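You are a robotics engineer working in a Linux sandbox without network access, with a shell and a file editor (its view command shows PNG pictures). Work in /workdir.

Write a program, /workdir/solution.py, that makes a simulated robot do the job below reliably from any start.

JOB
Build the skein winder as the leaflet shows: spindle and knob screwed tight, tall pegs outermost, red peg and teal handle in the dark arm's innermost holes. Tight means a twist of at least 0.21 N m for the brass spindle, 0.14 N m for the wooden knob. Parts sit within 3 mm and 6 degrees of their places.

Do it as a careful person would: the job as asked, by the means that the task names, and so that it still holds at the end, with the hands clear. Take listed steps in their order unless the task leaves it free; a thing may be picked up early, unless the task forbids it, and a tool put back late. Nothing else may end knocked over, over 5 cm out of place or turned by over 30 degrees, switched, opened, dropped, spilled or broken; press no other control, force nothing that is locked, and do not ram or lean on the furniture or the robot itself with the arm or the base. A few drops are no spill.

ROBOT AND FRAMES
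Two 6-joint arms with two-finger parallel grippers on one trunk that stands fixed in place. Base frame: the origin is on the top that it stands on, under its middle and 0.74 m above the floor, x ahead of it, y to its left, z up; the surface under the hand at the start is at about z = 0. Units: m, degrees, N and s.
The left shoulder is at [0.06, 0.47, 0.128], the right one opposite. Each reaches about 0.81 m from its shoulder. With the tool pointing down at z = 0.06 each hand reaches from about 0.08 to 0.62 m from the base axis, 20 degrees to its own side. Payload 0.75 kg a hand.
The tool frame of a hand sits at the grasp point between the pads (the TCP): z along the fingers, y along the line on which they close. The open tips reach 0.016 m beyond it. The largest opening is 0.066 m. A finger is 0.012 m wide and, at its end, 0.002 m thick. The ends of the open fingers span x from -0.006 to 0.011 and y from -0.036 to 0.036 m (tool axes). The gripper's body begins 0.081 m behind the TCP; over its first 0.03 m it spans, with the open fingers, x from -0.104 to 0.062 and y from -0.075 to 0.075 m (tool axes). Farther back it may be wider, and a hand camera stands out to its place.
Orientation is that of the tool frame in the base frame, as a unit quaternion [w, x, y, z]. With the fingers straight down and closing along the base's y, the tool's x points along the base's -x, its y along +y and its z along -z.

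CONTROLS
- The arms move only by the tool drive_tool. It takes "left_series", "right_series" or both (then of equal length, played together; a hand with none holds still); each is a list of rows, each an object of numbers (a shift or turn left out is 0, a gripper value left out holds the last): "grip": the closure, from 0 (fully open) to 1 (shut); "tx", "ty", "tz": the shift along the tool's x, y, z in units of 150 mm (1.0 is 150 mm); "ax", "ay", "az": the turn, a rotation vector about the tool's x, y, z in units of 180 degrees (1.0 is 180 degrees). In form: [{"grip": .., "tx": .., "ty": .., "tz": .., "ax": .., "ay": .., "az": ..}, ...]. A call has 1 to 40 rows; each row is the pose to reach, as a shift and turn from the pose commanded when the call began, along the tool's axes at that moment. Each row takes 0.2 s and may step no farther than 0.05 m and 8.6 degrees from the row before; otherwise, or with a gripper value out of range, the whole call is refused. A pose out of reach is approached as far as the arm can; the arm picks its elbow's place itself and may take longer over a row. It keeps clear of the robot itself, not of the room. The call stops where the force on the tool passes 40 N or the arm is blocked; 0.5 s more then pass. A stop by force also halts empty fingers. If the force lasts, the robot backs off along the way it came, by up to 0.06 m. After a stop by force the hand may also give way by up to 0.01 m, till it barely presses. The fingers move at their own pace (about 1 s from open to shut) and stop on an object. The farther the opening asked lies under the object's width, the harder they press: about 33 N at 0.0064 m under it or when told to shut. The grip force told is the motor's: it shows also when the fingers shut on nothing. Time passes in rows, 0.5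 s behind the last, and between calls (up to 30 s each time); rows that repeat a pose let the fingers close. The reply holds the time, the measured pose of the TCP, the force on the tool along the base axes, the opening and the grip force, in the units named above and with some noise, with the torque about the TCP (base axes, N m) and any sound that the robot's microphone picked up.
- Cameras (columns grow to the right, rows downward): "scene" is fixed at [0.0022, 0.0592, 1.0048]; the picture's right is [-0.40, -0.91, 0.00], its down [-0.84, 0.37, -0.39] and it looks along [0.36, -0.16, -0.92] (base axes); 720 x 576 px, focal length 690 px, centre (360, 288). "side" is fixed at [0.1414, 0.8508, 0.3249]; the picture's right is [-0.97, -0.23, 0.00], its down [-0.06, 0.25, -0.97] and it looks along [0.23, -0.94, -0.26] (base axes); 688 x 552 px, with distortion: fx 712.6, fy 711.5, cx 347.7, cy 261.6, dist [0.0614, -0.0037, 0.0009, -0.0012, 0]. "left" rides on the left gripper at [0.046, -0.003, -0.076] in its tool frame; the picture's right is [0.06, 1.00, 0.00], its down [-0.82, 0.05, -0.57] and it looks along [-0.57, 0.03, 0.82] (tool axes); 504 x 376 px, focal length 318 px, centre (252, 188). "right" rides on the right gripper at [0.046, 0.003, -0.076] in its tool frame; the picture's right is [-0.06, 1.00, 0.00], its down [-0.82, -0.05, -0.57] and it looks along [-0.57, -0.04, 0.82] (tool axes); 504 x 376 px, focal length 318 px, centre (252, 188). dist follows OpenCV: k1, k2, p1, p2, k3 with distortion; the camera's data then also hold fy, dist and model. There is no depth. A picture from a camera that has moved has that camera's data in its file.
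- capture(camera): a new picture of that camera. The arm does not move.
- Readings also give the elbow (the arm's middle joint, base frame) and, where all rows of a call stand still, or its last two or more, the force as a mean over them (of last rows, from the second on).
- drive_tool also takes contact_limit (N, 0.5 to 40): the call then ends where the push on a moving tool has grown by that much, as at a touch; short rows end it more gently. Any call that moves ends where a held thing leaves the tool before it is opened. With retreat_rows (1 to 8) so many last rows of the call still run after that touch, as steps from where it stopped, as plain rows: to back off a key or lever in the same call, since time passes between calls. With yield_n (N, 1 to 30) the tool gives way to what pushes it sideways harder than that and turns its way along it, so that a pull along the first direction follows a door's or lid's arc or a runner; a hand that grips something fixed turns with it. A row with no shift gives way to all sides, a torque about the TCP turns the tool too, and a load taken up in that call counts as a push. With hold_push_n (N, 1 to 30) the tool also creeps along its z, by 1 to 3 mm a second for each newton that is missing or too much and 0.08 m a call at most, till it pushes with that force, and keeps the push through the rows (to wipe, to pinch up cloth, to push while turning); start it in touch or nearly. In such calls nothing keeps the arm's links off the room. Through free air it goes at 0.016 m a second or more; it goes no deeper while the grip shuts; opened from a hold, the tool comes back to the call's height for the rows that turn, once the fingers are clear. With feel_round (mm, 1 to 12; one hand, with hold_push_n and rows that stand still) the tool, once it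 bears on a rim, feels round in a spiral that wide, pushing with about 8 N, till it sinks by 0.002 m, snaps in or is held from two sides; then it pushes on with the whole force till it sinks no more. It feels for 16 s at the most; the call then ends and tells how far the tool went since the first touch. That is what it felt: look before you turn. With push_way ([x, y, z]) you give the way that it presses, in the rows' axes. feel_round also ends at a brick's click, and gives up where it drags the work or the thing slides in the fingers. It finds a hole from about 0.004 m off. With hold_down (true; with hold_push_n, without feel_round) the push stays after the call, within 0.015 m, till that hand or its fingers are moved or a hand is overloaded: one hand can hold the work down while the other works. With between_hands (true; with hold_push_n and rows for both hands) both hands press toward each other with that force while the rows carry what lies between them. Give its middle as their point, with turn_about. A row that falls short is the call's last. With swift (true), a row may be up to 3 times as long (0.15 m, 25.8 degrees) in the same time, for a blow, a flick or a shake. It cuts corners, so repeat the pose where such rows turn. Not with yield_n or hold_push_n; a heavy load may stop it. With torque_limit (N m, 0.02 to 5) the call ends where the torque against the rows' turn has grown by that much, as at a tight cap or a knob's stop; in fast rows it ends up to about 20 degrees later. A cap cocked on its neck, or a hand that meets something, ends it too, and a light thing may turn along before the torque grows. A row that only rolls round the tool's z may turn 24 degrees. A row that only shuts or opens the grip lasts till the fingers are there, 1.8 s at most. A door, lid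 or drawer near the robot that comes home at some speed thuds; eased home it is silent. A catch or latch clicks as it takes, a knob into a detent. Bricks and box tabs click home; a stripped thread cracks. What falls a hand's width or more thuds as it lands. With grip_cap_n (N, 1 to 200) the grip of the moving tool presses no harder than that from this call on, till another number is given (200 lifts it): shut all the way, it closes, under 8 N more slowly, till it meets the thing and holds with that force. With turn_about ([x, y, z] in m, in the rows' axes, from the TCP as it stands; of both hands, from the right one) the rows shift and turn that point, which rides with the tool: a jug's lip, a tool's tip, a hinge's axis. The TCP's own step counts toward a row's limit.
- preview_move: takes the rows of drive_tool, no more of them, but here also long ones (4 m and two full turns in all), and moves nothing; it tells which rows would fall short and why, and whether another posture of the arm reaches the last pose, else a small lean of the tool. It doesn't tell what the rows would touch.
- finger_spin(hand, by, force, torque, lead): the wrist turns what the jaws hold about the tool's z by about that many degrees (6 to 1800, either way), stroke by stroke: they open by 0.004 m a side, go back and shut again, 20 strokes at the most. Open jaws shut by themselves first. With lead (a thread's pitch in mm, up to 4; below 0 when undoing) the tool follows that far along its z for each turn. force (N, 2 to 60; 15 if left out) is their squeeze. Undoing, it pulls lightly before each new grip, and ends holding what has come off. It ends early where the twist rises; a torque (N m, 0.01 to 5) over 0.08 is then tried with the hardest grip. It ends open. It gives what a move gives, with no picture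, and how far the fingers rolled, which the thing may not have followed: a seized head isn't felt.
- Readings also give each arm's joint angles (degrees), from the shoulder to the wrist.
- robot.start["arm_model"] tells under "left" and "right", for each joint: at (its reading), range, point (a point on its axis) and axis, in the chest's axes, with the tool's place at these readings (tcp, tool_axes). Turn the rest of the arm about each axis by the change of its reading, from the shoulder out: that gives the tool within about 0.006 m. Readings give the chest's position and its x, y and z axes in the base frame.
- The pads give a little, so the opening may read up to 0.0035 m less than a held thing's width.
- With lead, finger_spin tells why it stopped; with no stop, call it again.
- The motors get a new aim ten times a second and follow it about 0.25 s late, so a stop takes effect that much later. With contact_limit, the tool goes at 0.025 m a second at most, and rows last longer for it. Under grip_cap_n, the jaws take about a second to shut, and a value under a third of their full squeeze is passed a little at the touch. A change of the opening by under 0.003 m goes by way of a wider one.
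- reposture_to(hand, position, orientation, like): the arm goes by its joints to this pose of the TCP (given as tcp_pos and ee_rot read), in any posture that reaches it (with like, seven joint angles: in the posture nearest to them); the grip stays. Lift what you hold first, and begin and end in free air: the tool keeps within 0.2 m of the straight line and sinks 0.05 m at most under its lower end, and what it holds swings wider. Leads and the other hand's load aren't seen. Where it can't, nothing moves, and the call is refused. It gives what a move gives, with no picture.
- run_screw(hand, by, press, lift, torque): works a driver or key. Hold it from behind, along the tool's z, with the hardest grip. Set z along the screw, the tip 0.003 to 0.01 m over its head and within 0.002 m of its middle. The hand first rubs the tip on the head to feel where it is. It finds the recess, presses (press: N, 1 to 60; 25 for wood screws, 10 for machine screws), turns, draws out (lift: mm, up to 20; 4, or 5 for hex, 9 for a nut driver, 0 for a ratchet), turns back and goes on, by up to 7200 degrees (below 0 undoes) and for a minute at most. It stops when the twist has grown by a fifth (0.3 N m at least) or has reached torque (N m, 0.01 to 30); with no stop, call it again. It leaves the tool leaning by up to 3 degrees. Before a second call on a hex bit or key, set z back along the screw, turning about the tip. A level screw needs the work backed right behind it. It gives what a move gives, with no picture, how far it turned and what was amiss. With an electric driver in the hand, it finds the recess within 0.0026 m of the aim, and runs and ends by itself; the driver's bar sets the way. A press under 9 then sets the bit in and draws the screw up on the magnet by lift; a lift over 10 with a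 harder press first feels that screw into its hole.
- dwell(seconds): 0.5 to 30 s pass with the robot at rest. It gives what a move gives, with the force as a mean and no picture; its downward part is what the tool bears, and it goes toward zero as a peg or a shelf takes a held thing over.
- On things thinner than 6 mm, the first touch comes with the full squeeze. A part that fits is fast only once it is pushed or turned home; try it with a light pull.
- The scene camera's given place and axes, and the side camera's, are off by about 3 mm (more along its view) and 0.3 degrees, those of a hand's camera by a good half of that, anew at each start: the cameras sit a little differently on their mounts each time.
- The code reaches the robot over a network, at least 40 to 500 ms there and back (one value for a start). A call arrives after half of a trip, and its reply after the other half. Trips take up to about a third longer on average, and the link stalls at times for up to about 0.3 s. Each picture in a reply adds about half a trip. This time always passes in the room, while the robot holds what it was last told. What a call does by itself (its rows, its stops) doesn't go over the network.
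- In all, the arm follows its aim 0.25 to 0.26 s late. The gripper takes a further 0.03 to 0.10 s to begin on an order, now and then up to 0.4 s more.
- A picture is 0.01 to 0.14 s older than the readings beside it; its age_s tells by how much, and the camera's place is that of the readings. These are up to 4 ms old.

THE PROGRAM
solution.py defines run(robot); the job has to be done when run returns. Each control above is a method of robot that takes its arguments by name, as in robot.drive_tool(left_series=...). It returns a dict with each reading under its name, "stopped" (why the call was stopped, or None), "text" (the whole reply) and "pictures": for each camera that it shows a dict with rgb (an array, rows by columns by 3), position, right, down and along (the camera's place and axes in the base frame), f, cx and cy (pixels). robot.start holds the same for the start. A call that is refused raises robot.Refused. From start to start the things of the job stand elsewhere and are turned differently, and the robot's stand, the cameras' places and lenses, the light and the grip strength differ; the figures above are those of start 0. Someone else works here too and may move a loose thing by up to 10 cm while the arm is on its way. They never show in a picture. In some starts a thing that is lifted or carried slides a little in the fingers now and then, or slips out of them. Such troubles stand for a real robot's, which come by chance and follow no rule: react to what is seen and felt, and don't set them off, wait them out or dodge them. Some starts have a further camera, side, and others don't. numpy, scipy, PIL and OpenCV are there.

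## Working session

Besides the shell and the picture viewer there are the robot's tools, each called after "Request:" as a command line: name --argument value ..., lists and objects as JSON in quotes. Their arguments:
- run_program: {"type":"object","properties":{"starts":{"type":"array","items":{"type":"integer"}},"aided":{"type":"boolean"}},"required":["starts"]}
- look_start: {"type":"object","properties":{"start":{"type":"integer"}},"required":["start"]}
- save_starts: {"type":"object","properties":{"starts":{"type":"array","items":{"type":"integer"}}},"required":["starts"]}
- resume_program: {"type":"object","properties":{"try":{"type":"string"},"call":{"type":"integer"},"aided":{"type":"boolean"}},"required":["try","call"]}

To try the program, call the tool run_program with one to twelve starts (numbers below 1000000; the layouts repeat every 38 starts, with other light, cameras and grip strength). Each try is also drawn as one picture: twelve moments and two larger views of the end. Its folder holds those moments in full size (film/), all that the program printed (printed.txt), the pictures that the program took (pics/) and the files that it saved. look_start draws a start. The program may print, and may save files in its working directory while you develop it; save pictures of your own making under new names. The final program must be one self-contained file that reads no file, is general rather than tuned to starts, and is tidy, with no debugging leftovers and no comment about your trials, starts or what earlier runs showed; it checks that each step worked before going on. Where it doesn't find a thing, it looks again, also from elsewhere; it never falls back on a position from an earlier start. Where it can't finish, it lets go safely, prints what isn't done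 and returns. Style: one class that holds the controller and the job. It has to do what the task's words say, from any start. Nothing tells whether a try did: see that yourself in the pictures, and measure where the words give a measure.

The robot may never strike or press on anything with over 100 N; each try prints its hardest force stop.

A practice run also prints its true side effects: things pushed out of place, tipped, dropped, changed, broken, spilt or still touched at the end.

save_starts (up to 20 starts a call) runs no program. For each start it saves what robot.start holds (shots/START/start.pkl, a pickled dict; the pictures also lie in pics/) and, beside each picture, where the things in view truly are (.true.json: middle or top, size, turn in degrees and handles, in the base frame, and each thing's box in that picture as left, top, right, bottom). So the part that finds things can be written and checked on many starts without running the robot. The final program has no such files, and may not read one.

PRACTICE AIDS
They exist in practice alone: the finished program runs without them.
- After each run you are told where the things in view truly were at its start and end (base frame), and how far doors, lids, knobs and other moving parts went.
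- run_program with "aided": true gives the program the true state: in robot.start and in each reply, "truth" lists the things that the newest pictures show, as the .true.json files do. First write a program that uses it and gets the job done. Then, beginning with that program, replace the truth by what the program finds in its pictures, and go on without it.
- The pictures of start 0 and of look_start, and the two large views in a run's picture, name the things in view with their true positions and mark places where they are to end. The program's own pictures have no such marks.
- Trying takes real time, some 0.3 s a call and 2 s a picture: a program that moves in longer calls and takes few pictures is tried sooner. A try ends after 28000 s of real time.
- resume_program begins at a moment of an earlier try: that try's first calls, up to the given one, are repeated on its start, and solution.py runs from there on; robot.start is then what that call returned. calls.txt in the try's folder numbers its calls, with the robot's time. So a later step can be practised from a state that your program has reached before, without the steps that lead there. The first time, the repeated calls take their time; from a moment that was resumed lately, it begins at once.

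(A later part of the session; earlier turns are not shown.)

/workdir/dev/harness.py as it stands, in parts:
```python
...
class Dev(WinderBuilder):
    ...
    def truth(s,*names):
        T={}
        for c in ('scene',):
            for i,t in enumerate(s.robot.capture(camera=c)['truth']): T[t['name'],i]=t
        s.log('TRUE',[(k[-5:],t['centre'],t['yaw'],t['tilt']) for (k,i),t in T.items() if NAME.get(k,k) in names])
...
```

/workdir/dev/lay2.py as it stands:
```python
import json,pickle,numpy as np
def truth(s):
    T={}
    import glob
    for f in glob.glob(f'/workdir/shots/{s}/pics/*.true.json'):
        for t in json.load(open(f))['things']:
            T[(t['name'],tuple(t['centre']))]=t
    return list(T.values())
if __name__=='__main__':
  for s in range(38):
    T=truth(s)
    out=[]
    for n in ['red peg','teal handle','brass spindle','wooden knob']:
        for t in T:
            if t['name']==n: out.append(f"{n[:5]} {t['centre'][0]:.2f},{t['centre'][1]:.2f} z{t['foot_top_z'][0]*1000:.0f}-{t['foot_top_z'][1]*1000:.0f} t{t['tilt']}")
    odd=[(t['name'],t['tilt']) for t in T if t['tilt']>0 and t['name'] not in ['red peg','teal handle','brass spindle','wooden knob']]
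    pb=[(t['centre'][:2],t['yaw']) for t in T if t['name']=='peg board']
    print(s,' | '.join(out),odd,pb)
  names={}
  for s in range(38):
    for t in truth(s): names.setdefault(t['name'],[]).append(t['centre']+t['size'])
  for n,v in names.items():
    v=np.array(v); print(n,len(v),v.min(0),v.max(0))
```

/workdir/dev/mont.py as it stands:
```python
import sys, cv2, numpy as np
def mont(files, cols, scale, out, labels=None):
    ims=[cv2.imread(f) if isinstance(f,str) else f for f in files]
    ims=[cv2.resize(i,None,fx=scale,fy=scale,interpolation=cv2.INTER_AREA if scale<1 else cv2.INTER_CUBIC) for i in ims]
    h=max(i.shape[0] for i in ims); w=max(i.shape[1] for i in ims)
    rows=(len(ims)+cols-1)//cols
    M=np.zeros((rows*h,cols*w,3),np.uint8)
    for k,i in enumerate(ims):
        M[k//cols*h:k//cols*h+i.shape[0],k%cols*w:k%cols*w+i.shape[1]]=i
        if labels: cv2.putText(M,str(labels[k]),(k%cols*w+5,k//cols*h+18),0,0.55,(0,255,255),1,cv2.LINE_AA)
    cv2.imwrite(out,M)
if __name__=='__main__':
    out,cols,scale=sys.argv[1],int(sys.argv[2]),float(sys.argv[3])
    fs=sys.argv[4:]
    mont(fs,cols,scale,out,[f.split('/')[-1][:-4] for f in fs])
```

```bash
cd /workdir; W=70 dev/sm 035_start1/ 640 99999 2>/dev/null | cut -c1-900 | tail -12; for d in runs/035_start1; do grep -v -E ' settle|LOOK' $d/log.txt | awk '$1>=700' | sed -E 's/ +/ /g' | cut -c1-100 | tail -32 | awk '{printf "%s | ", $0} END{print "\n"}'; done; W=60 dev/sm 035_start2 0 400 | cut -c1-1600
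```

```text
== /workdir/runs/035_start1/film/

== /workdir/runs/035_start1/pics/

706 . hover 0.6 0.4 z18.7 r-1 1 -0 P-7 | 735 . sunk 2.4 -0.4 z3.4 r-0 -0 -0 P7 | 736 . seen 1.7 -1.6 z3.4 r-0 -1 -1 P7 | 740 . released 0.1 -0.0 z0.4 r1 -3 0 P-8 | 742 . CALM 1 0 | 742 DONE tall peg 1 t=1214 | 742 PART tall peg 2 r 12 z100 g16 c1.0  | 761 . hover 1.3 -1.2 z14.7 r-2 0 -0 P-5 | 782 . sunk -0.7 -1.9 z3.1 r-3 0 -0 P-0 | 783 . seen 0.5 0.3 z3.1 r-2 -0 -0 P-0 | 786 . released -0.0 0.0 z0.2 r-1 -0 0 P-1 | 788 . CALM 1 0 | 788 DONE tall peg 2 t=1274 | 788 PART tall peg 3 r 0 z100 g16 c0.5  | 794 . SETBACK the tall peg 3 is not where it was  | 801 PART tall peg 3 r -48 z98 g16 c4.6  | 803 . SETBACK the tall peg 3 is not where it was  | 809 PART tall peg 3 r 0 z100 g16 c0.4  | 811 . SETBACK the tall peg 3 is not where it was  | 815 PART tall peg 3 r -48 z98 g16 c4.3  | 818 . SETBACK the tall peg 3 is not where it was  | 825 PART tall peg 3 r -48 z58 g16 c4.2  | 827 . SETBACK the tall peg 3 is not where it was  | 834 PART tall peg 3 r 0 z100 g16 c0.4  | 836 . SETBACK the tall peg 3 is not where it was  | 836 EXC Setback('the tall peg 3 is not where it was') confirm:1254 < grip:1274 < take:1628 < install | 

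== /workdir/runs/035_start2/

35 PART foot l 0 z18 g16 c0.3  | 57 H 0.9 -1.3 z10.4 r-0 0 0 P-1 | 64 S -0.2 1.1 z0.6 r1 0 -0 P5 | 70 released -0.8 1.3 z0.0 r0 0 0 P-6 | 70 DONE foot t=168 | 
70 PART cross foot l 0 z19 g16 c1.6  | 83 SETBACK the cross foot is not in the hand  | 
88 PART cross foot l 0 z19 g16 c1.0  | 105 H -1.1 2.7 z26.6 r-0 0 0 P-1 | 124 S 2.2 -1.0 z9.2 r0 0 -0 P6 | 127 L 2.3 -0.3 z5.7 r-0 -1 -0 P3 | 135 S 2.2 -0.5 z4.4 r-0 -1 -0 P6 | 138 L 0.3 -0.2 z5.4 r-0 2 0 P1 | 140 S 1.7 -0.3 z5.1 r-0 1 0 P9 | 143 L 1.2 0.2 z5.4 r-0 2 0 P-0 | 152 S 1.6 0.4 z5.3 r-0 1 0 P8 | 154 L 1.3 0.6 z5.3 r-0 2 0 P2 | 163 S 0.7 0.2 z5.3 r-0 2 0 P12 | 166 L 1.5 0.0 z5.4 r-0 2 0 P2 | 172 H 1.2 0.0 z34.1 r-0 -1 -0 P-1 | 212 S 0.2 -0.7 z3.0 r0 1 -0 P11 | 215 L -1.1 -0.7 z5.5 r0 2 -0 P3 | 225 S 3.7 -0.3 z4.3 r0 1 -0 P14 | 229 L 1.6 0.9 z6.8 r0 3 0 P0 | 239 S -0.7 0.3 z7.2 r0 3 -0 P11 | 242 L -0.5 0.4 z7.6 r0 3 -0 P3 | 252 S -1.2 -0.0 z7.6 r0 3 -0 P14 | 257 L -0.8 0.6 z6.0 r0 2 -0 P1 | 267 S 1.3 0.5 z5.3 r-0 2 0 P11 | 271 L 1.1 0.8 z5.9 r-0 2 0 P-0 | 277 H 0.4 1.3 z29.0 r-0 0 0 P-8 | 310 S 0.3 -1.7 z15.2 r0 0 0 P11 | 313 L -1.5 -2.0 z20.7 r-0 9 1 P1 | 319 H 1.2 0.2 z30.5 r0 -0 -0 P-8 | 363 S 2.0 0.3 z14.3 r0 1 -0 P11 | 366 L 1.8 0.9 z14.0 r0 1 0 P3 | 376 S 5.2 1.5 z5.6 r-0 -0 0 P10 | 378 L 4.2 2.1 z6.3 r-0 2 -0 P3 | 387 S -0.2 0.2 z7.1 r0 3 0 P11 | 391 L 3.8 0.0 z6.0 r-0 2 -1 P2 | 391 SETBACK the cross foot does not go in  | 
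395 PART cross foot l held c0.0 REST | 
```

```bash
cd /workdir; cat src/c_find.py
```

```text
    # ------------------------------------------------------------ finding things anew

    def covered(self, view, names):
        """The pixels that these parts fill."""
        mask, others = np.zeros(view.blind.shape, np.uint8), self.others_in(view)
        for name in names:
            cloud = SHAPES[name].cloud
            seen = apply(others[name], cloud if SHAPES[name].profile is not None
                         else np.vstack([cloud, cloud * [1, 1, 0]]))
            seen = seen[seen[:, 2] > 0.02]
            if len(seen):
                cv2.fillConvexPoly(mask, cv2.convexHull(project(view, seen).round().astype(np.int32)), 1)
        return cv2.dilate(mask, np.ones((3, 3)))

    def free_colour(self, view, name):
        """Where the part's colour shows and no other known part accounts for it."""
        known = [other for other in self.parts() if other != name and (other != "board" or name in BARS)]
        return self.colour_map(view, SHAPES[name].colour) * (1 - self.covered(view, known))

    def strange(self, view, name):
        """Where the picture shows neither the table nor another known part."""
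        known = [other for other in self.parts() if other != name]
        return (1 - self.colour_map(view, "table")) * (1 - self.covered(view, known))

    def large_guesses(self, view, name, floor):
        """The likeliest poses of a bar, the board or the leaflet, by colour inside and none around."""
        shape, camera, sheet = SHAPES[name], inv(self.pose(view.camera)), name == "leaflet"
        match = cv2.GaussianBlur(self.free_colour(view, name), (0, 0), 3 if sheet else 1)
        places = grid((*TABLE[0], floor), (*TABLE[1], floor), 0.012 if sheet else 0.006)
        if not sheet:
            middle = project(view, apply(camera, places + [0, 0, shape.top]))
            places = places[sample(cv2.dilate(match, np.ones((5, 5))), np.clip(middle[:, None], -9, 9999))[:, 0] > 0.4]
        core, found = shape.core[::len(shape.core) // 30 + 1], []
        for yaw in np.arange(-9, 10, 3) * DEG if sheet else np.arange(-90, 90, 3) * DEG:
            rest = turn("z", yaw) @ shape.rests[0]
            points = apply(camera, places)[:, None] + apply(rest, np.vstack([core, shape.halo])) @ camera[:3, :3].T
            if len(places):
                values = sample(match, np.clip(project(view, points), -9, 9999), 0.1)
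                score = values[:, :len(core)].mean(1) - values[:, len(core):].mean(1)
                found += [(score[k], frame(places[k]) @ rest) for k in np.argsort(-score)[:30]]
        guesses = []
        for score, pose in sorted(found, key=lambda item: -item[0]):
            if score > 0.1 and all(np.linalg.norm((pose - other)[:3, 3]) > 0.025 for other in guesses):
                guesses.append(pose)
        return guesses[:10] * 4 if sheet else guesses[:4] * 2

    def small_guesses(self, view, name):
        """Poses in which a small part might rest, at the likeliest spots of its colour."""
        shape, camera = SHAPES[name], self.pose(view.camera)
        match, middle = self.free_colour(view, name), shape.core.mean(0)
        size = max(shape.side, shape.top / 6) * view.focal / camera[2, 3]
        if name == "knob":
            darker = cv2.morphologyEx(view.tone[..., 0], cv2.MORPH_BLACKHAT, np.ones((int(3 * size) | 1,) * 2))
            match = match * np.clip(darker / 0.3, 0, 1)
        around = np.maximum(match, self.strange(view, name))
        spots = cv2.GaussianBlur(match, (0, 0), 0.5 * size) - cv2.GaussianBlur(around, (0, 0), 1.8 * size)
        pixels = peaks(spots, 40, int(3 * size) | 1)
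        places = back_project(view, camera, pixels, middle[2])
        inside = ((places[:, :2] > TABLE[0]) & (places[:, :2] < TABLE[1])).all(1)
        guesses = []
        for pixel in pixels[inside][:5 if name == "knob" else 3]:
            for rest in shape.rests:
                for yaw in np.arange(0, 360, 360 if abs(rest[2, 2]) > 0.9 else 30) * DEG:
                    pose = turn("z", yaw) @ rest
                    centre = apply(pose, middle)
                    floor = self.floor_at(back_project(view, camera, pixel[None], centre[2] + 0.018)[0])
                    place = back_project(view, camera, pixel[None], centre[2] + floor)[0]
                    guesses.append(shift(*(place - centre)[:2], floor) @ pose)
        return guesses

    def floor_at(self, point):
        if "board" not in self.parts():
            return 0.0
        x, y, _ = np.abs(apply(inv(self.pose("board")), point))
        return SHAPES["board"].top if x < SHAPES["board"].end and y < SHAPES["board"].side else 0.0

    def seek(self, view, name, floor=0.0):
        """The best fit of a part that may rest anywhere in the picture, or None."""
        shape = SHAPES[name]
        large = shape.profile is None
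        camera, motion = self.locate(view.camera)
        others, best = self.others_in(view), None
        match = self.free_colour(view, name) if large else self.strange(view, name)
        for pose in self.large_guesses(view, name, floor) if large else self.small_guesses(view, name):
            if large and name in self.nodes and self.pose(name)[:3, 0] @ pose[:3, 0] < 0:
                pose = pose @ turn("z", np.pi)
            about = frame(apply(pose, shape.core.mean(0)))
            reach = max(3, 0.08 * shape.top / MM)
            sigma = spread((6, 6, 0.1), (0.05, 0.05, 2)) if large else spread((reach, reach, 0.2), (0.3, 0.3, 12))
            if name == "leaflet":
                sigma = spread((8, 8, 3), (0.5, 2, 2))
            change, shake = adjoint(inv(pose) @ about) * sigma, adjoint(inv(pose)) @ motion
            fit = self.fit(view, name, inv(camera) @ pose, change @ change.T + shake @ self.covariance @ shake.T,
                           others)
            if fit is None or fit.share < 0.4:
                continue
            hull = cv2.convexHull(project(view, apply(fit.pose, shape.cloud)).round().astype(np.int32))
            inside = cv2.fillConvexPoly(np.zeros(match.shape, np.uint8), hull, 1)
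            ring = cv2.dilate(inside, np.ones((11, 11))) > cv2.dilate(inside, np.ones((3, 3)))
            likeness = min(1, 0.3 + fit.colour) * (1 - 0.8 * match[ring].mean())
            fit.merit = fit.edges * (fit.edges ** 3 if name == "leaflet" else likeness)
            self.noted(view, name, fit)
            if fit.merit > (best.merit if best else GOOD_FIT - 0.05):
                best, fit.guess, fit.about, fit.sigma = fit, pose, about, sigma
        return best

    def find(self, view, name):
        """Enters a part anew if the picture shows it anywhere."""
        fit = self.seek(view, name)
        if fit:
            self.add(name, None, fit.guess, np.zeros(6))
            self.nodes[name].lost = False
            self.loosen(name, fit.about, fit.sigma * [2, 2, 1, 1, 1, 1])
            self.fuse(view.camera, name, fit)
        return bool(fit)

    def find_winder(self, view):
        """Finds the winder by its uppermost bar, if it is not where it was."""
        top = [name for name in self.built if name in BARS][-1]
        if view.seen.get(top):
            return
        was, self.nodes["foot"].lost = self.pose(top), True
        fit = self.seek(view, top, was[2, 3])
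        self.nodes["foot"].lost = False
        if fit:
            now = self.pose(view.camera) @ fit.pose
            moved = shift(*now[:2, 3]) @ turn("z", heading(now[:3, 0]) - heading(was[:3, 0])) @ shift(*-was[:2, 3])
            self.add("foot", None, moved @ self.pose("foot"), spread((4, 4, 0.1), (0.05, 0.05, 2)))
            view.seen = self.take_in(view)

    def stock_board(self, view):
        """Enters the washers and tall pegs, which stand at the board's two ends."""
        white, seen = self.colour_map(view, "white", 1), inv(self.pose(view.camera)) @ self.pose("board")
        washers = np.array(list(WASHERS.values())) * MM
        ends = [sample(white, project(view, apply(seen, washers * [way, 1, 1] + [0, 0.008, 0.003]))).sum()
                for way in (1, -1)]
        if ends[1] > ends[0]:
            self.add("board", None, self.pose("board") @ turn("z", np.pi), spread((4, 4, 0.1), (0.05, 0.05, 1)))
        for name, place in {**WASHERS, **TALL_PEGS}.items():
            self.add(name, "board", frame(np.array(place) * MM), spread(0.5, 0.5))

    def find_all(self, view):
        """Searches a picture for every thing whose place is not known; tells which are still missing."""
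        for name in ("leaflet", "board") + BARS[::-1] + tuple(WASHERS) + tuple(TALL_PEGS) + SMALL_PARTS:
            new = name not in self.nodes
            if name not in (*WASHERS, *TALL_PEGS) if new else self.nodes[name].lost:
                if self.find(view, name) and new and name == "board":
                    self.stock_board(view)

    def map_clutter(self, view):
        """Points on the things that are no part of the job: each as tall as the scene picture allows."""
        grey = cv2.GaussianBlur(view.tone[..., 0], (0, 0), 1.2)
        marked = (cv2.morphologyEx(grey, cv2.MORPH_GRADIENT, np.ones((3, 3))) > 0.09)
        marked = (marked | (self.colour_map(view, "table") < 0.3)).astype(np.uint8)
        pixels = np.argwhere(view.blind)
        robot = pixels[back_project(view, self.pose("scene"), pixels[:, ::-1], 0)[:, 0] < BACK_OF_TABLE]
        explained = self.covered(view, self.parts())
        explained[tuple(robot.T)] = 1
        marked[cv2.dilate(explained, np.ones((13, 13))) > 0] = 0
        for operation, size in ((cv2.MORPH_CLOSE, 21), (cv2.MORPH_OPEN, 13)):
            marked = cv2.morphologyEx(marked, operation, cv2.getStructuringElement(cv2.MORPH_ELLIPSE, (size, size)))
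        points = grid((0.1, -0.56, 0), (0.74, 0.56, 0), 0.012)[:, None] + np.outer(np.arange(10) * 0.02, [0, 0, 1])
        pixels = np.clip(project(view, apply(inv(self.pose("scene")), points)), 0, view.size - 1)
        filled = np.logical_and.accumulate(sample(marked, pixels) > 0, 1)
        self.clutter = points[filled & (points[..., 2] < np.where(points[..., 0] > BACK_OF_TABLE, 0.19, 0.07))]
```

```bash
cd /workdir/runs; ls 035_start2/o_* | sed 's/.*o_//' | head -40 | tr '\n' ' '; grep -E "^(7[0-9]|8[0-9]|9[0-9]|1[0-3][0-9]) " 035_start2/truth.log | cut -c1-200 | head -40; grep -E "^(79[0-9]) " 035_start1/log.txt | cut -c1-250
```

```text
0003_scene.jpg 0005_left.jpg 0009_left.jpg 0012_left.jpg 0015_left.jpg 0017_left.jpg 0022_right.jpg 0026_right.jpg 0030_right.jpg 0032_right.jpg 0034_right.jpg 0038_left.jpg 0042_left.jpg 0052_left.jpg 0055_left.jpg 0057_left.jpg 0070_left.jpg 0074_left.jpg 0077_left.jpg 0082_left.jpg 0088_scene.jpg 0091_left.jpg 0094_left.jpg 0099_left.jpg 0103_left.jpg 0105_left.jpg 0127_left.jpg 0138_left.jpg 0143_left.jpg 0154_left.jpg 0166_left.jpg 0170_left.jpg 0172_left.jpg 0215_left.jpg 0229_left.jpg 0242_left.jpg 0257_left.jpg 0271_left.jpg 0275_left.jpg 0277_left.jpg 72 slotted arch:[(443, 477, 35, -90.0, 0)]
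80 cross foot:[(446, 173, 10, -13.0, 0)]
81 cross foot:[(444, 175, 39, -13.0, 1)]
82 cross foot:[(444, 175, 39, -13.0, 0)]
83 cross foot:[(427, 206, 10, -1.0, 180)]
98 cross foot:[(425, 208, 40, -1.0, 179)]
100 cross foot:[(163, -25, 63, -70.0, 178)]
101 cross foot:[(169, -23, 57, -70.0, 179)]
102 cross foot:[(163, -26, 57, -70.0, 180)]
104 cross foot:[(167, -23, 38, -70.0, 178)]
105 cross foot:[(168, -23, 38, -70.0, 178)]
106 cross foot:[(165, -27, 37, -70.0, 179)]
108 cross foot:[(167, -27, 37, -70.0, 179)]
109 cross foot:[(167, -26, 37, -70.0, 179)]
111 cross foot:[(165, -26, 37, -70.0, 179)]
114 cross foot:[(165, -26, 36, -70.0, 179)]
115 cross foot:[(166, -26, 36, -70.0, 179)]
116 cross foot:[(166, -25, 34, -70.0, 178)]
117 cross foot:[(166, -25, 31, -70.0, 178)]
120 cross foot:[(165, -25, 28, -70.0, 178)]
121 cross foot:[(165, -27, 27, -70.0, 179)]
122 cross foot:[(165, -27, 22, -70.0, 178)]
123 winder foot:[(165, -25, 10, 20.0, 1)] cross foot:[(165, -27, 20, -70.0, 178)]
124 winder foot:[(165, -25, 10, 20.0, 0)]
125 winder foot:[(165, -25, 10, 20.0, 1)] cross foot:[(166, -28, 20, -70.0, 178)]
126 cross foot:[(166, -28, 21, -70.0, 178)]
128 winder foot:[(165, -25, 10, 20.0, 0)] cross foot:[(165, -26, 21, -70.0, 177)]
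129 cross foot:[(165, -25, 21, -70.0, 177)]
131 winder foot:[(165, -25, 11, 20.0, 3)] cross foot:[(165, -26, 21, -70.0, 177)]
132 winder foot:[(165, -25, 11, 20.0, 2)]
133 winder foot:[(165, -25, 10, 20.0, 0)]
134 winder foot:[(165, -26, 11, 20.0, 4)] cross foot:[(166, -27, 21, -70.0, 175)]
135 winder foot:[(165, -26, 12, 20.0, 5)] cross foot:[(166, -28, 22, -70.0, 174)]
136 winder foot:[(165, -26, 10, 20.0, 1)] cross foot:[(166, -27, 22, -70.0, 174)]
137 winder foot:[(165, -26, 11, 20.0, 2)]
138 winder foot:[(165, -26, 10, 20.0, 1)]
139 winder foot:[(165, -26, 11, 20.0, 4)] cross foot:[(166, -28, 22, -70.0, 174)]
790 LOOK right [0.4 0.1 0. ] bod:0.94/2/c9 ta3:0.47/3/c10 hae:0.87/3/c9
794 LOOK right [ 0.3  0.5 -1. ] bod:0.88/1/c9 ta3!:0.42/3/c10
794 . SETBACK the tall peg 3 is not where it was 
798 LOOK scene [-0.4  0.1 -0.4] dam:0.73/4/c9 bod:0.72/3/c10 pam:0.74/12/c10 fot:0.82/2/c8 crt:0.66/5/c8 ta4:0.73/0/c10 ta2:0.85/1/c10 ta3!:0.45/10/c8 hae:0.90/4/c9 ta1:0.70/1/c9 knb:0.82/1/c10 reg:0.83/4/c9
```

```bash
cd /workdir/dev; python3 mont.py v.png 3 0.55 ../runs/035_start2/o_0{079,08[0-9],09[0-9],10[0-5],127}_*.jpg 2>&1 | tail -2; ls ../runs/035_start1/o_079*
```

```text
cv2.error: OpenCV(4.12.0) /io/opencv/modules/imgproc/src/resize.cpp:4208: error: (-215:Assertion failed) !ssize.empty() in function 'resize'

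../runs/035_start1/o_0790_right.jpg
../runs/035_start1/o_0794_right.jpg
../runs/035_start1/o_0798_scene.jpg
```

```bash
cd /workdir/runs; awk '/^8[1-3] /,/^84 /' 035_start2/calls.log | grep -v -E "right_|chest|elbow" | cut -c1-260 | head -40; grep -l "not in the hand" */log.txt; grep -c "" /dev/null; grep -h -o -E "[a-z ]*(slid|slip|left the|leaves)[a-z ]*" */calls.log | sort | uniq -c
```

```text
81 drive_tool {'left_series': 7} :: t: 191.0
left_tcp_pos: [0.4086, 0.1837, 0.0476]
left_ee_rot: [0.0, 0.995, -0.094, -0.014]
left_ft_force: [1.0, 0.4, -5.6]
left_ft_torque: [-0.1, -0.13, -0.05]
left_gripper_width: 0.0355
left_finger_force: 27.5
left_joint angles: [39.0, 25.6, 0.0, 89.1, 0.9, 66.6, -152.2]
left joints allow a turn about the tool's z of: [20.0, -320.0]
82 capture {'camera': 'left'} :: 
83 drive_tool {'left_series': 32} :: t: 195.1
left_tcp_pos: [0.3979, 0.1517, 0.1405]
left_ee_rot: [-0.001, 1.0, 0.029, -0.011]
left_ft_force: [7.7, -5.6, 2.0]
left_ft_torque: [0.07, 0.14, -0.03]
left_gripper_width: 0.0002
left_finger_force: 19.9
left_joint angles: [42.9, 22.6, 0.0, 75.4, 0.8, 82.9, -133.9]
left joints allow a turn about the tool's z of: [40.0, -310.0]
stopped in row 9 (left hand): the held thing left the tool; the commanded pose is now the measured one
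84 drive_tool {'left_series': 2} :: t: 197.5
031_start4/log.txt
035_start2/log.txt
0
      1  the held thing left the tool
```

```bash
cd /workdir/dev; python3 mont.py v.png 3 0.6 ../runs/035_start1/o_0790_right.jpg ../runs/035_start1/o_0794_right.jpg ../runs/035_start1/o_0798_scene.jpg; grep -E "^7[5-9][0-9] " ../runs/035_start1/truth.log | grep "tall" | tail -3 | cut -c1-300
```

```text
783 nylon washer:[(151, -21, 44, -61.0, 2), (151, -21, 63, -72.0, 1)] pale arm:[(151, -21, 53, -168.0, 2)] dark arm:[(151, -21, 53, -79.0, 1)] tall peg:[(284, 7, 102, -93.0, 1), (404, -221, 57, -88.0, 0), (406, -276, 57, -88.0, 0), (24, -49, 101, 112.0, 7)]
784 nylon washer:[(152, -21, 43, -60.0, 0), (151, -20, 62, -69.0, 0)] pale arm:[(152, -21, 53, -165.0, 0)] dark arm:[(152, -21, 53, -76.0, 0)] tall peg:[(282, 14, 98, -97.0, 1), (404, -221, 57, -88.0, 0), (406, -276, 57, -88.0, 0), (22, -57, 101, 122.0, 1)]
785 tall peg:[(282, 15, 98, -97.0, 0), (404, -221, 57, -88.0, 0), (406, -276, 57, -88.0, 0), (22, -56, 101, 122.0, 0)]
```

View /workdir/dev/v.png

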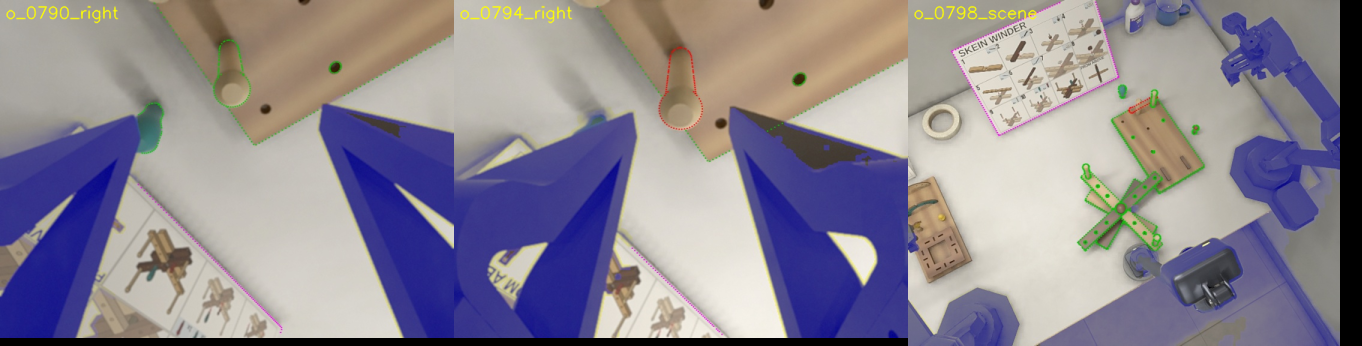

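```bash
cd /workdir/dev; python3 mont.py v.png 3 0.6 ../runs/035_start5/o_1028_*.jpg ../runs/035_start19/o_0866_*.jpg ../runs/035_start19/o_0991_*.jpg ../runs/035_start19/o_0999_*.jpg ../runs/035_start7/o_1214_*.jpg ../runs/035_start7/o_1230_*.jpg; for x in "5 1028" "19 866" "19 991" "19 999" "7 1214" "7 1230"; do set -- $x; grep -E "^$2 LOOK" ../runs/035_start$1/log.txt | cut -c1-200; done
```

```text
1028 LOOK right [-0.5  0.3  0. ] ta4:0.70/23/c3 dam?:0.33/12/c10
866 LOOK right [-0.1  0.3 -0.3] ta2:0.84/4/c3 pam?:0.97/1/c4
991 LOOK right [-0.   0.1  0.3] ta4:0.85/1/c3
999 LOOK right [-0.1  0.2  0.1] ta4:0.85/2/c3
1214 LOOK left [-0.4  0.1 -0.3] ta3:0.63/2/c9 pam?:0.10/23/c2 fot?:0.13/32/c10 crt?:0.00/0/c4
1230 LOOK left [-0.2  0.   0.1] ta3:0.64/5/c7 dam?:0.82/9/c10 crt?:0.93/2/c10 fot?:0.90/0/c4
```

View /workdir/dev/v.png

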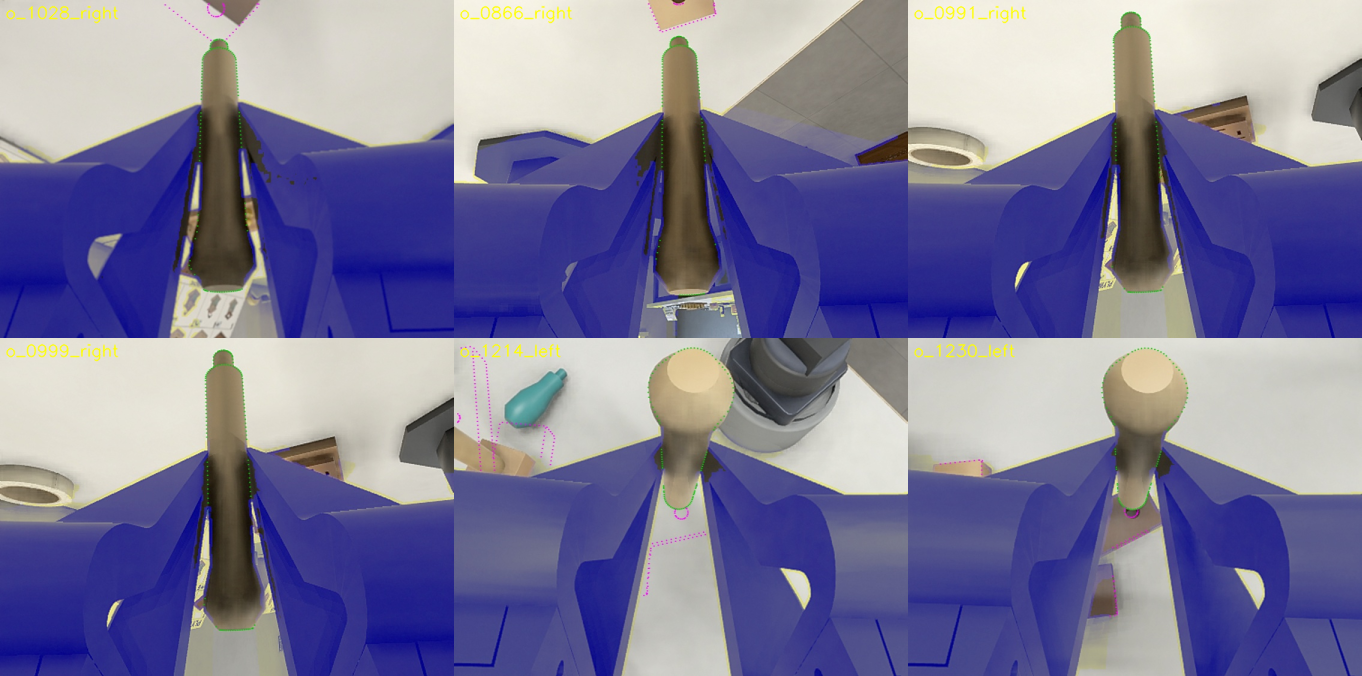

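```bash
cd /workdir/runs; for s in 1 5 7 19; do python3 - <<E
import re,ast
S={};last=None;out=[]
done={int(l.split()[0]):l.split('DONE')[1].split('t=')[0].strip() for l in open('035_start$s/log.txt') if 'DONE' in l}
ks=sorted(done);i=0
for l in open('035_start$s/truth.log'):
    n=int(l.split()[0])
    while i<len(ks) and n>ks[i]:
        f=S.get('winder foot',[0])[0]; a=S.get('pale arm',[(0,0,0,0)])[0]
        out.append('%s f(%d,%d,%d) a%s'%(done[ks[i]][:2]+done[ks[i]][-1],f[0],f[1],f[3],'%d'%a[3] if a[2]>40 else '-')); i+=1
    for m in re.finditer(r'([a-z][a-z ]+):(\[.*?\])',l): S[m[1]]=ast.literal_eval(m[2])
print($s,' | '.join(out))
E
done; grep -E "not in the hand" -B6 031_start4/log.txt | cut -c1-150; grep -h -E "right_gripper_width" 035_start7/calls.log | awk '{print $2}' | sed -n '700,900p' | uniq | tr '\n' ' ' | cut -c1-600
```

```text
1 fot f(172,-18,-140) a- | crt f(172,-19,-140) a- | spe f(169,-14,-140) a- | fir f(170,-14,-140) a- | pam f(170,-14,-140) a-140 | dam f(169,-13,-140) a-140 | ser f(167,-19,-141) a-140 | knb f(152,-21,-150) a-170 | ta1 f(152,-21,-149) a-168 | ta2 f(152,-21,-149) a-165
5 fot f(310,-47,-140) a- | crt f(311,-46,-140) a- | spe f(312,-33,-141) a- | fir f(313,-33,-141) a- | pam f(313,-33,-141) a-150 | dam f(313,-34,-141) a-151 | ser f(314,-33,-141) a-154 | knb f(305,-28,-142) a-160 | ta1 f(305,-28,-142) a-161 | ta2 f(305,-28,-142) a-160 | ta3 f(305,-28,-142) a-153 | ta4 f(305,-28,-142) a-153 | reg f(305,-28,-142) a-154 | hae f(305,-29,-142) a-141
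7 fot f(250,-41,-131) a- | crt f(250,-41,-131) a- | spe f(250,-35,-135) a- | fir f(251,-34,-135) a- | pam f(253,-35,-135) a-135 | dam f(253,-36,-135) a-135 | ser f(253,-36,-135) a-134 | knb f(255,-32,-137) a-146 | ta1 f(255,-32,-137) a-146 | ta2 f(255,-32,-137) a-147 | ta3 f(255,-32,-137) a-147 | ta4 f(255,-32,-137) a-148 | reg f(255,-32,-137) a-148 | hae f(255,-32,-137) a-140 | ta4 f(257,-29,-135) a-119
19 fot f(184,45,0) a- | crt f(189,43,0) a- | spe f(186,49,-2) a- | fir f(186,49,-3) a- | pam f(187,45,-3) a-25 | dam f(187,44,-3) a-25 | ser f(187,43,-3) a-26 | knb f(188,50,-2) a-37 | ta1 f(188,50,-2) a-38 | ta2 f(188,50,-2) a-38 | ta3 f(188,50,-2) a-38 | ta4 f(188,50,-2) a-38 | reg f(188,50,-2) a-37 | hae f(188,50,-2) a-38 | ta4 f(188,50,-2) a-39 | ta4 f(188,50,-2) a-39 | reg f(188,50,-2) a-39
402 LOOK right [-0.  -0.2 -0.1] crt:0.78/1/c10 pam:0.91/1/c7 fot:0.80/4/c9 spe:0.82/4/c4 fir:0.82/0/c10
402 . released -0.1 0.1 z0.0 r1 -2 0 P-7
402 DONE first washer t=616
402 PART pale arm l 0 z18 g16 c-0.3 
407 LOOK left [-0.1  1.1  0.3] pam:0.88/1/c7 dam:0.95/1/c10
410 LOOK left [0.3 0.2 0.2] pam:0.87/3/c7 dam:0.93/4/c10
418 . SETBACK the pale arm is not in the hand 
0.0128 0.0478 0.0655 0.0335 0.0126 0.0474 0.0655 0.0337 0.0123 0.0473 0.0656 0.0336 0.0167 0.0166 0.0485 0.066 0.0397 0.0225 0.0227 0.0537 0.0655 
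```

```bash
cd /workdir/runs; grep -E "^4(1[2-9]|2[0-9]) " 031_start4/truth.log | cut -c1-160; awk '/^41[78] /,/^419 /' 031_start4/calls.log | grep -E "^4|left_tcp|left_grip|left_fing|stopped" | cut -c1-150; W=50 ../dev/sm 031_start4/ 402 520 | head -0; grep -v -E "settle|LOOK" 031_start4/log.txt | awk '$1>=418 && $1<560' | cut -c1-70 | head -8; ls -d 0[23]* | wc -l;  grep -c PART 0[23]*/log.txt | awk -F: '{s+=$2} END{print s}'
```

```text
417 pale arm:[(331, 236, 8, -5.0, 0)]
418 pale arm:[(329, 225, 8, -3.0, 0)]
417 drive_tool {'left_series': 2} :: t: 641.2
left_tcp_pos: [0.33, 0.2378, 0.0169]
left_gripper_width: 0.0294
left_finger_force: 32.5
418 drive_tool {'left_series': 7} :: t: 643.3
left_tcp_pos: [0.3305, 0.2371, 0.057]
left_gripper_width: 0.0179
left_finger_force: 0.0
419 drive_tool {'left_series': 2} :: t: 645.0
418 . SETBACK the pale arm is not in the hand 
423 PART pale arm l 0 z18 g16 c-0.3 
446 . hover 1.4 -0.2 z41.3 r1 -0 -0 P-0
463 . sunk 0.9 0.5 z18.4 r-1 0 -0 P10
467 . seen 1.3 0.5 z18.4 r-0 1 -0 P1
467 . hover 1.3 0.5 z18.4 r-0 1 -0 P1
480 . sunk -0.0 -0.4 z-0.2 r-0 0 -0 P7
483 . seen -0.4 0.0 z-0.6 r-1 -0 -0 P0
38
280
```

```bash
cd /workdir/dev; cat t10.py; cat dbg.py; cat ed.py; ls ../shots | wc -l; ls *.pkl ../shots/0
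```

```text
# planner feasibility on all layouts
from dbg import *
from lay2 import truth
from t6 import layout
def setup(st):
    class R: start=pickle.load(open(f'../shots/{st}/start.pkl','rb'))
    b=WinderBuilder(R); v=b.view_of('scene',R.start['pictures']['scene']); b.find_all(v); b.map_clutter(v)
    P=layout(st); T={NAME.get(t['name'],t['name']):t for t in truth(st)}
    if not b.known('board'):
        b.add('board',None,P['board'],spread(1,1)); b.stock_board(v)
    for n in BARS+SMALL_PARTS:
        if n not in P: continue
        t=T[n]
        if n in BARS or t['tilt']==0: b.add(n,None,shift(z=max(t['foot_top_z'][0],0))@P[n] if n in SMALL_PARTS else P[n],spread(1,1)); b.nodes[n].lost=False
        elif t['tilt']==180: b.add(n,None,P[n]@SHAPES[n].rests[1],spread(1,1))
    b.clutter=b.clutter[(b.clutter[:,0]>.45)|(b.clutter[:,1]>.35)]
    for h in HANDS: b.arms[h].opening=.066
    return b
def lean(g): return int(round(np.arccos(np.clip(-g[2,2],-1,1))/DEG*np.sign(-g[2,0]+1e-9)))
if __name__=='__main__':
  for st in [int(a) for a in sys.argv[1:]] or range(38):
    b=setup(st); out=[]; t0=time.time()
    miss=[n for n in SHAPES if not b.known(n)]
    if set(miss)-{'leaflet'}: print(st,'missing',miss); continue
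    b.steps[0].place=b.choose_site()
    D=lambda p: f'{p.hand[0]}{lean(p.grasp)}{"n" if p.opening<2*SHAPES[n].side+.01 else ""}/{p.cost:.1f}' if p.cost<99 else 'NONE'
    for s in b.steps:
        n=s.part
        if n=='pale arm': s.place=b.choose_heading()
        def aside(o):
            m=b.resting_step(o); p=b.plan_pick(m); out.append(f'{o.part[:2]+o.part[-1]}:rest_{D(p)}')
            if p.cost<99: b.add(o.part,None,m.place,spread(1,1))
            return p.cost<99
        b.set_aside=aside; b.examine=lambda n:None
        if n in BARS: b.make_room(s)
        for k in range(3):
            p=b.plan_pick(s)
            if p.cost<99 or not aside(s): break
        if p.cost>2.3: out.append(f'{n[:2]+n[-1]}:{D(p)}')
        b.add(n,s.on,s.place,spread(.3,.3)); b.built.append(n)
    if out or miss: print(st,miss or '',' '.join(out),'%.0fs'%(time.time()-t0),flush=True)
import sys; sys.path.insert(0,'/workdir/dev')
from sol import *
import sol, pickle, json, time
np.set_printoptions(precision=2,suppress=True,linewidth=200)
NAME={'winder foot':'foot','peg board':'board','brass spindle':'spindle','wooden knob':'knob','teal handle':'handle'}
def tpose(t):
    n=NAME.get(t['name'],t['name']); c=t['centre']
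    if n=='board': return frame([c[0],c[1],0])@turn('z',(t['yaw']+90)*DEG)
    return frame([c[0],c[1],c[2]-t['size'][2]/2])@turn('z',t['yaw']*DEG)
def draw(b,view,sc=1.5,names=None,gam=.7):
    im=(255*(view.rgb[...,::-1]/255)**gam).astype(np.uint8); im[view.blind>0,0]=140
    im=cv2.resize(im,None,fx=sc,fy=sc,interpolation=cv2.INTER_CUBIC)
    O=b.others_in(view); seen=getattr(view,'seen',{})
    for n,p in O.items():
        if names and n not in names: continue
        s=b.in_sight(view,n,p,O)
        if s is None: continue
        col={True:(0,200,0),False:(0,0,255),None:(255,0,255)}[seen.get(n)]
        for u in s.pixels: cv2.circle(im,tuple(np.round(((u+.5)*sc-.5)*16).astype(int).tolist()),9,col,-1,cv2.LINE_AA,4)
    return im
def sub(f,a,b,c=1):
    f='/workdir/src/'+f; s=open(f).read(); assert s.count(a)>=1,(f,a); open(f,'w').write(s.replace(a,b,c))
def between(f,a,b,new):
    f='/workdir/src/'+f; s=open(f).read(); i=s.index(a); j=s.index(b,i) if b else len(s); open(f,'w').write(s[:i]+new+s[j:])
38
ba_006_start0.pkl
ba_006_start4.pkl
fit_006_start0.pkl
fit_006_start4.pkl

../shots/0:
pics
start.pkl
```

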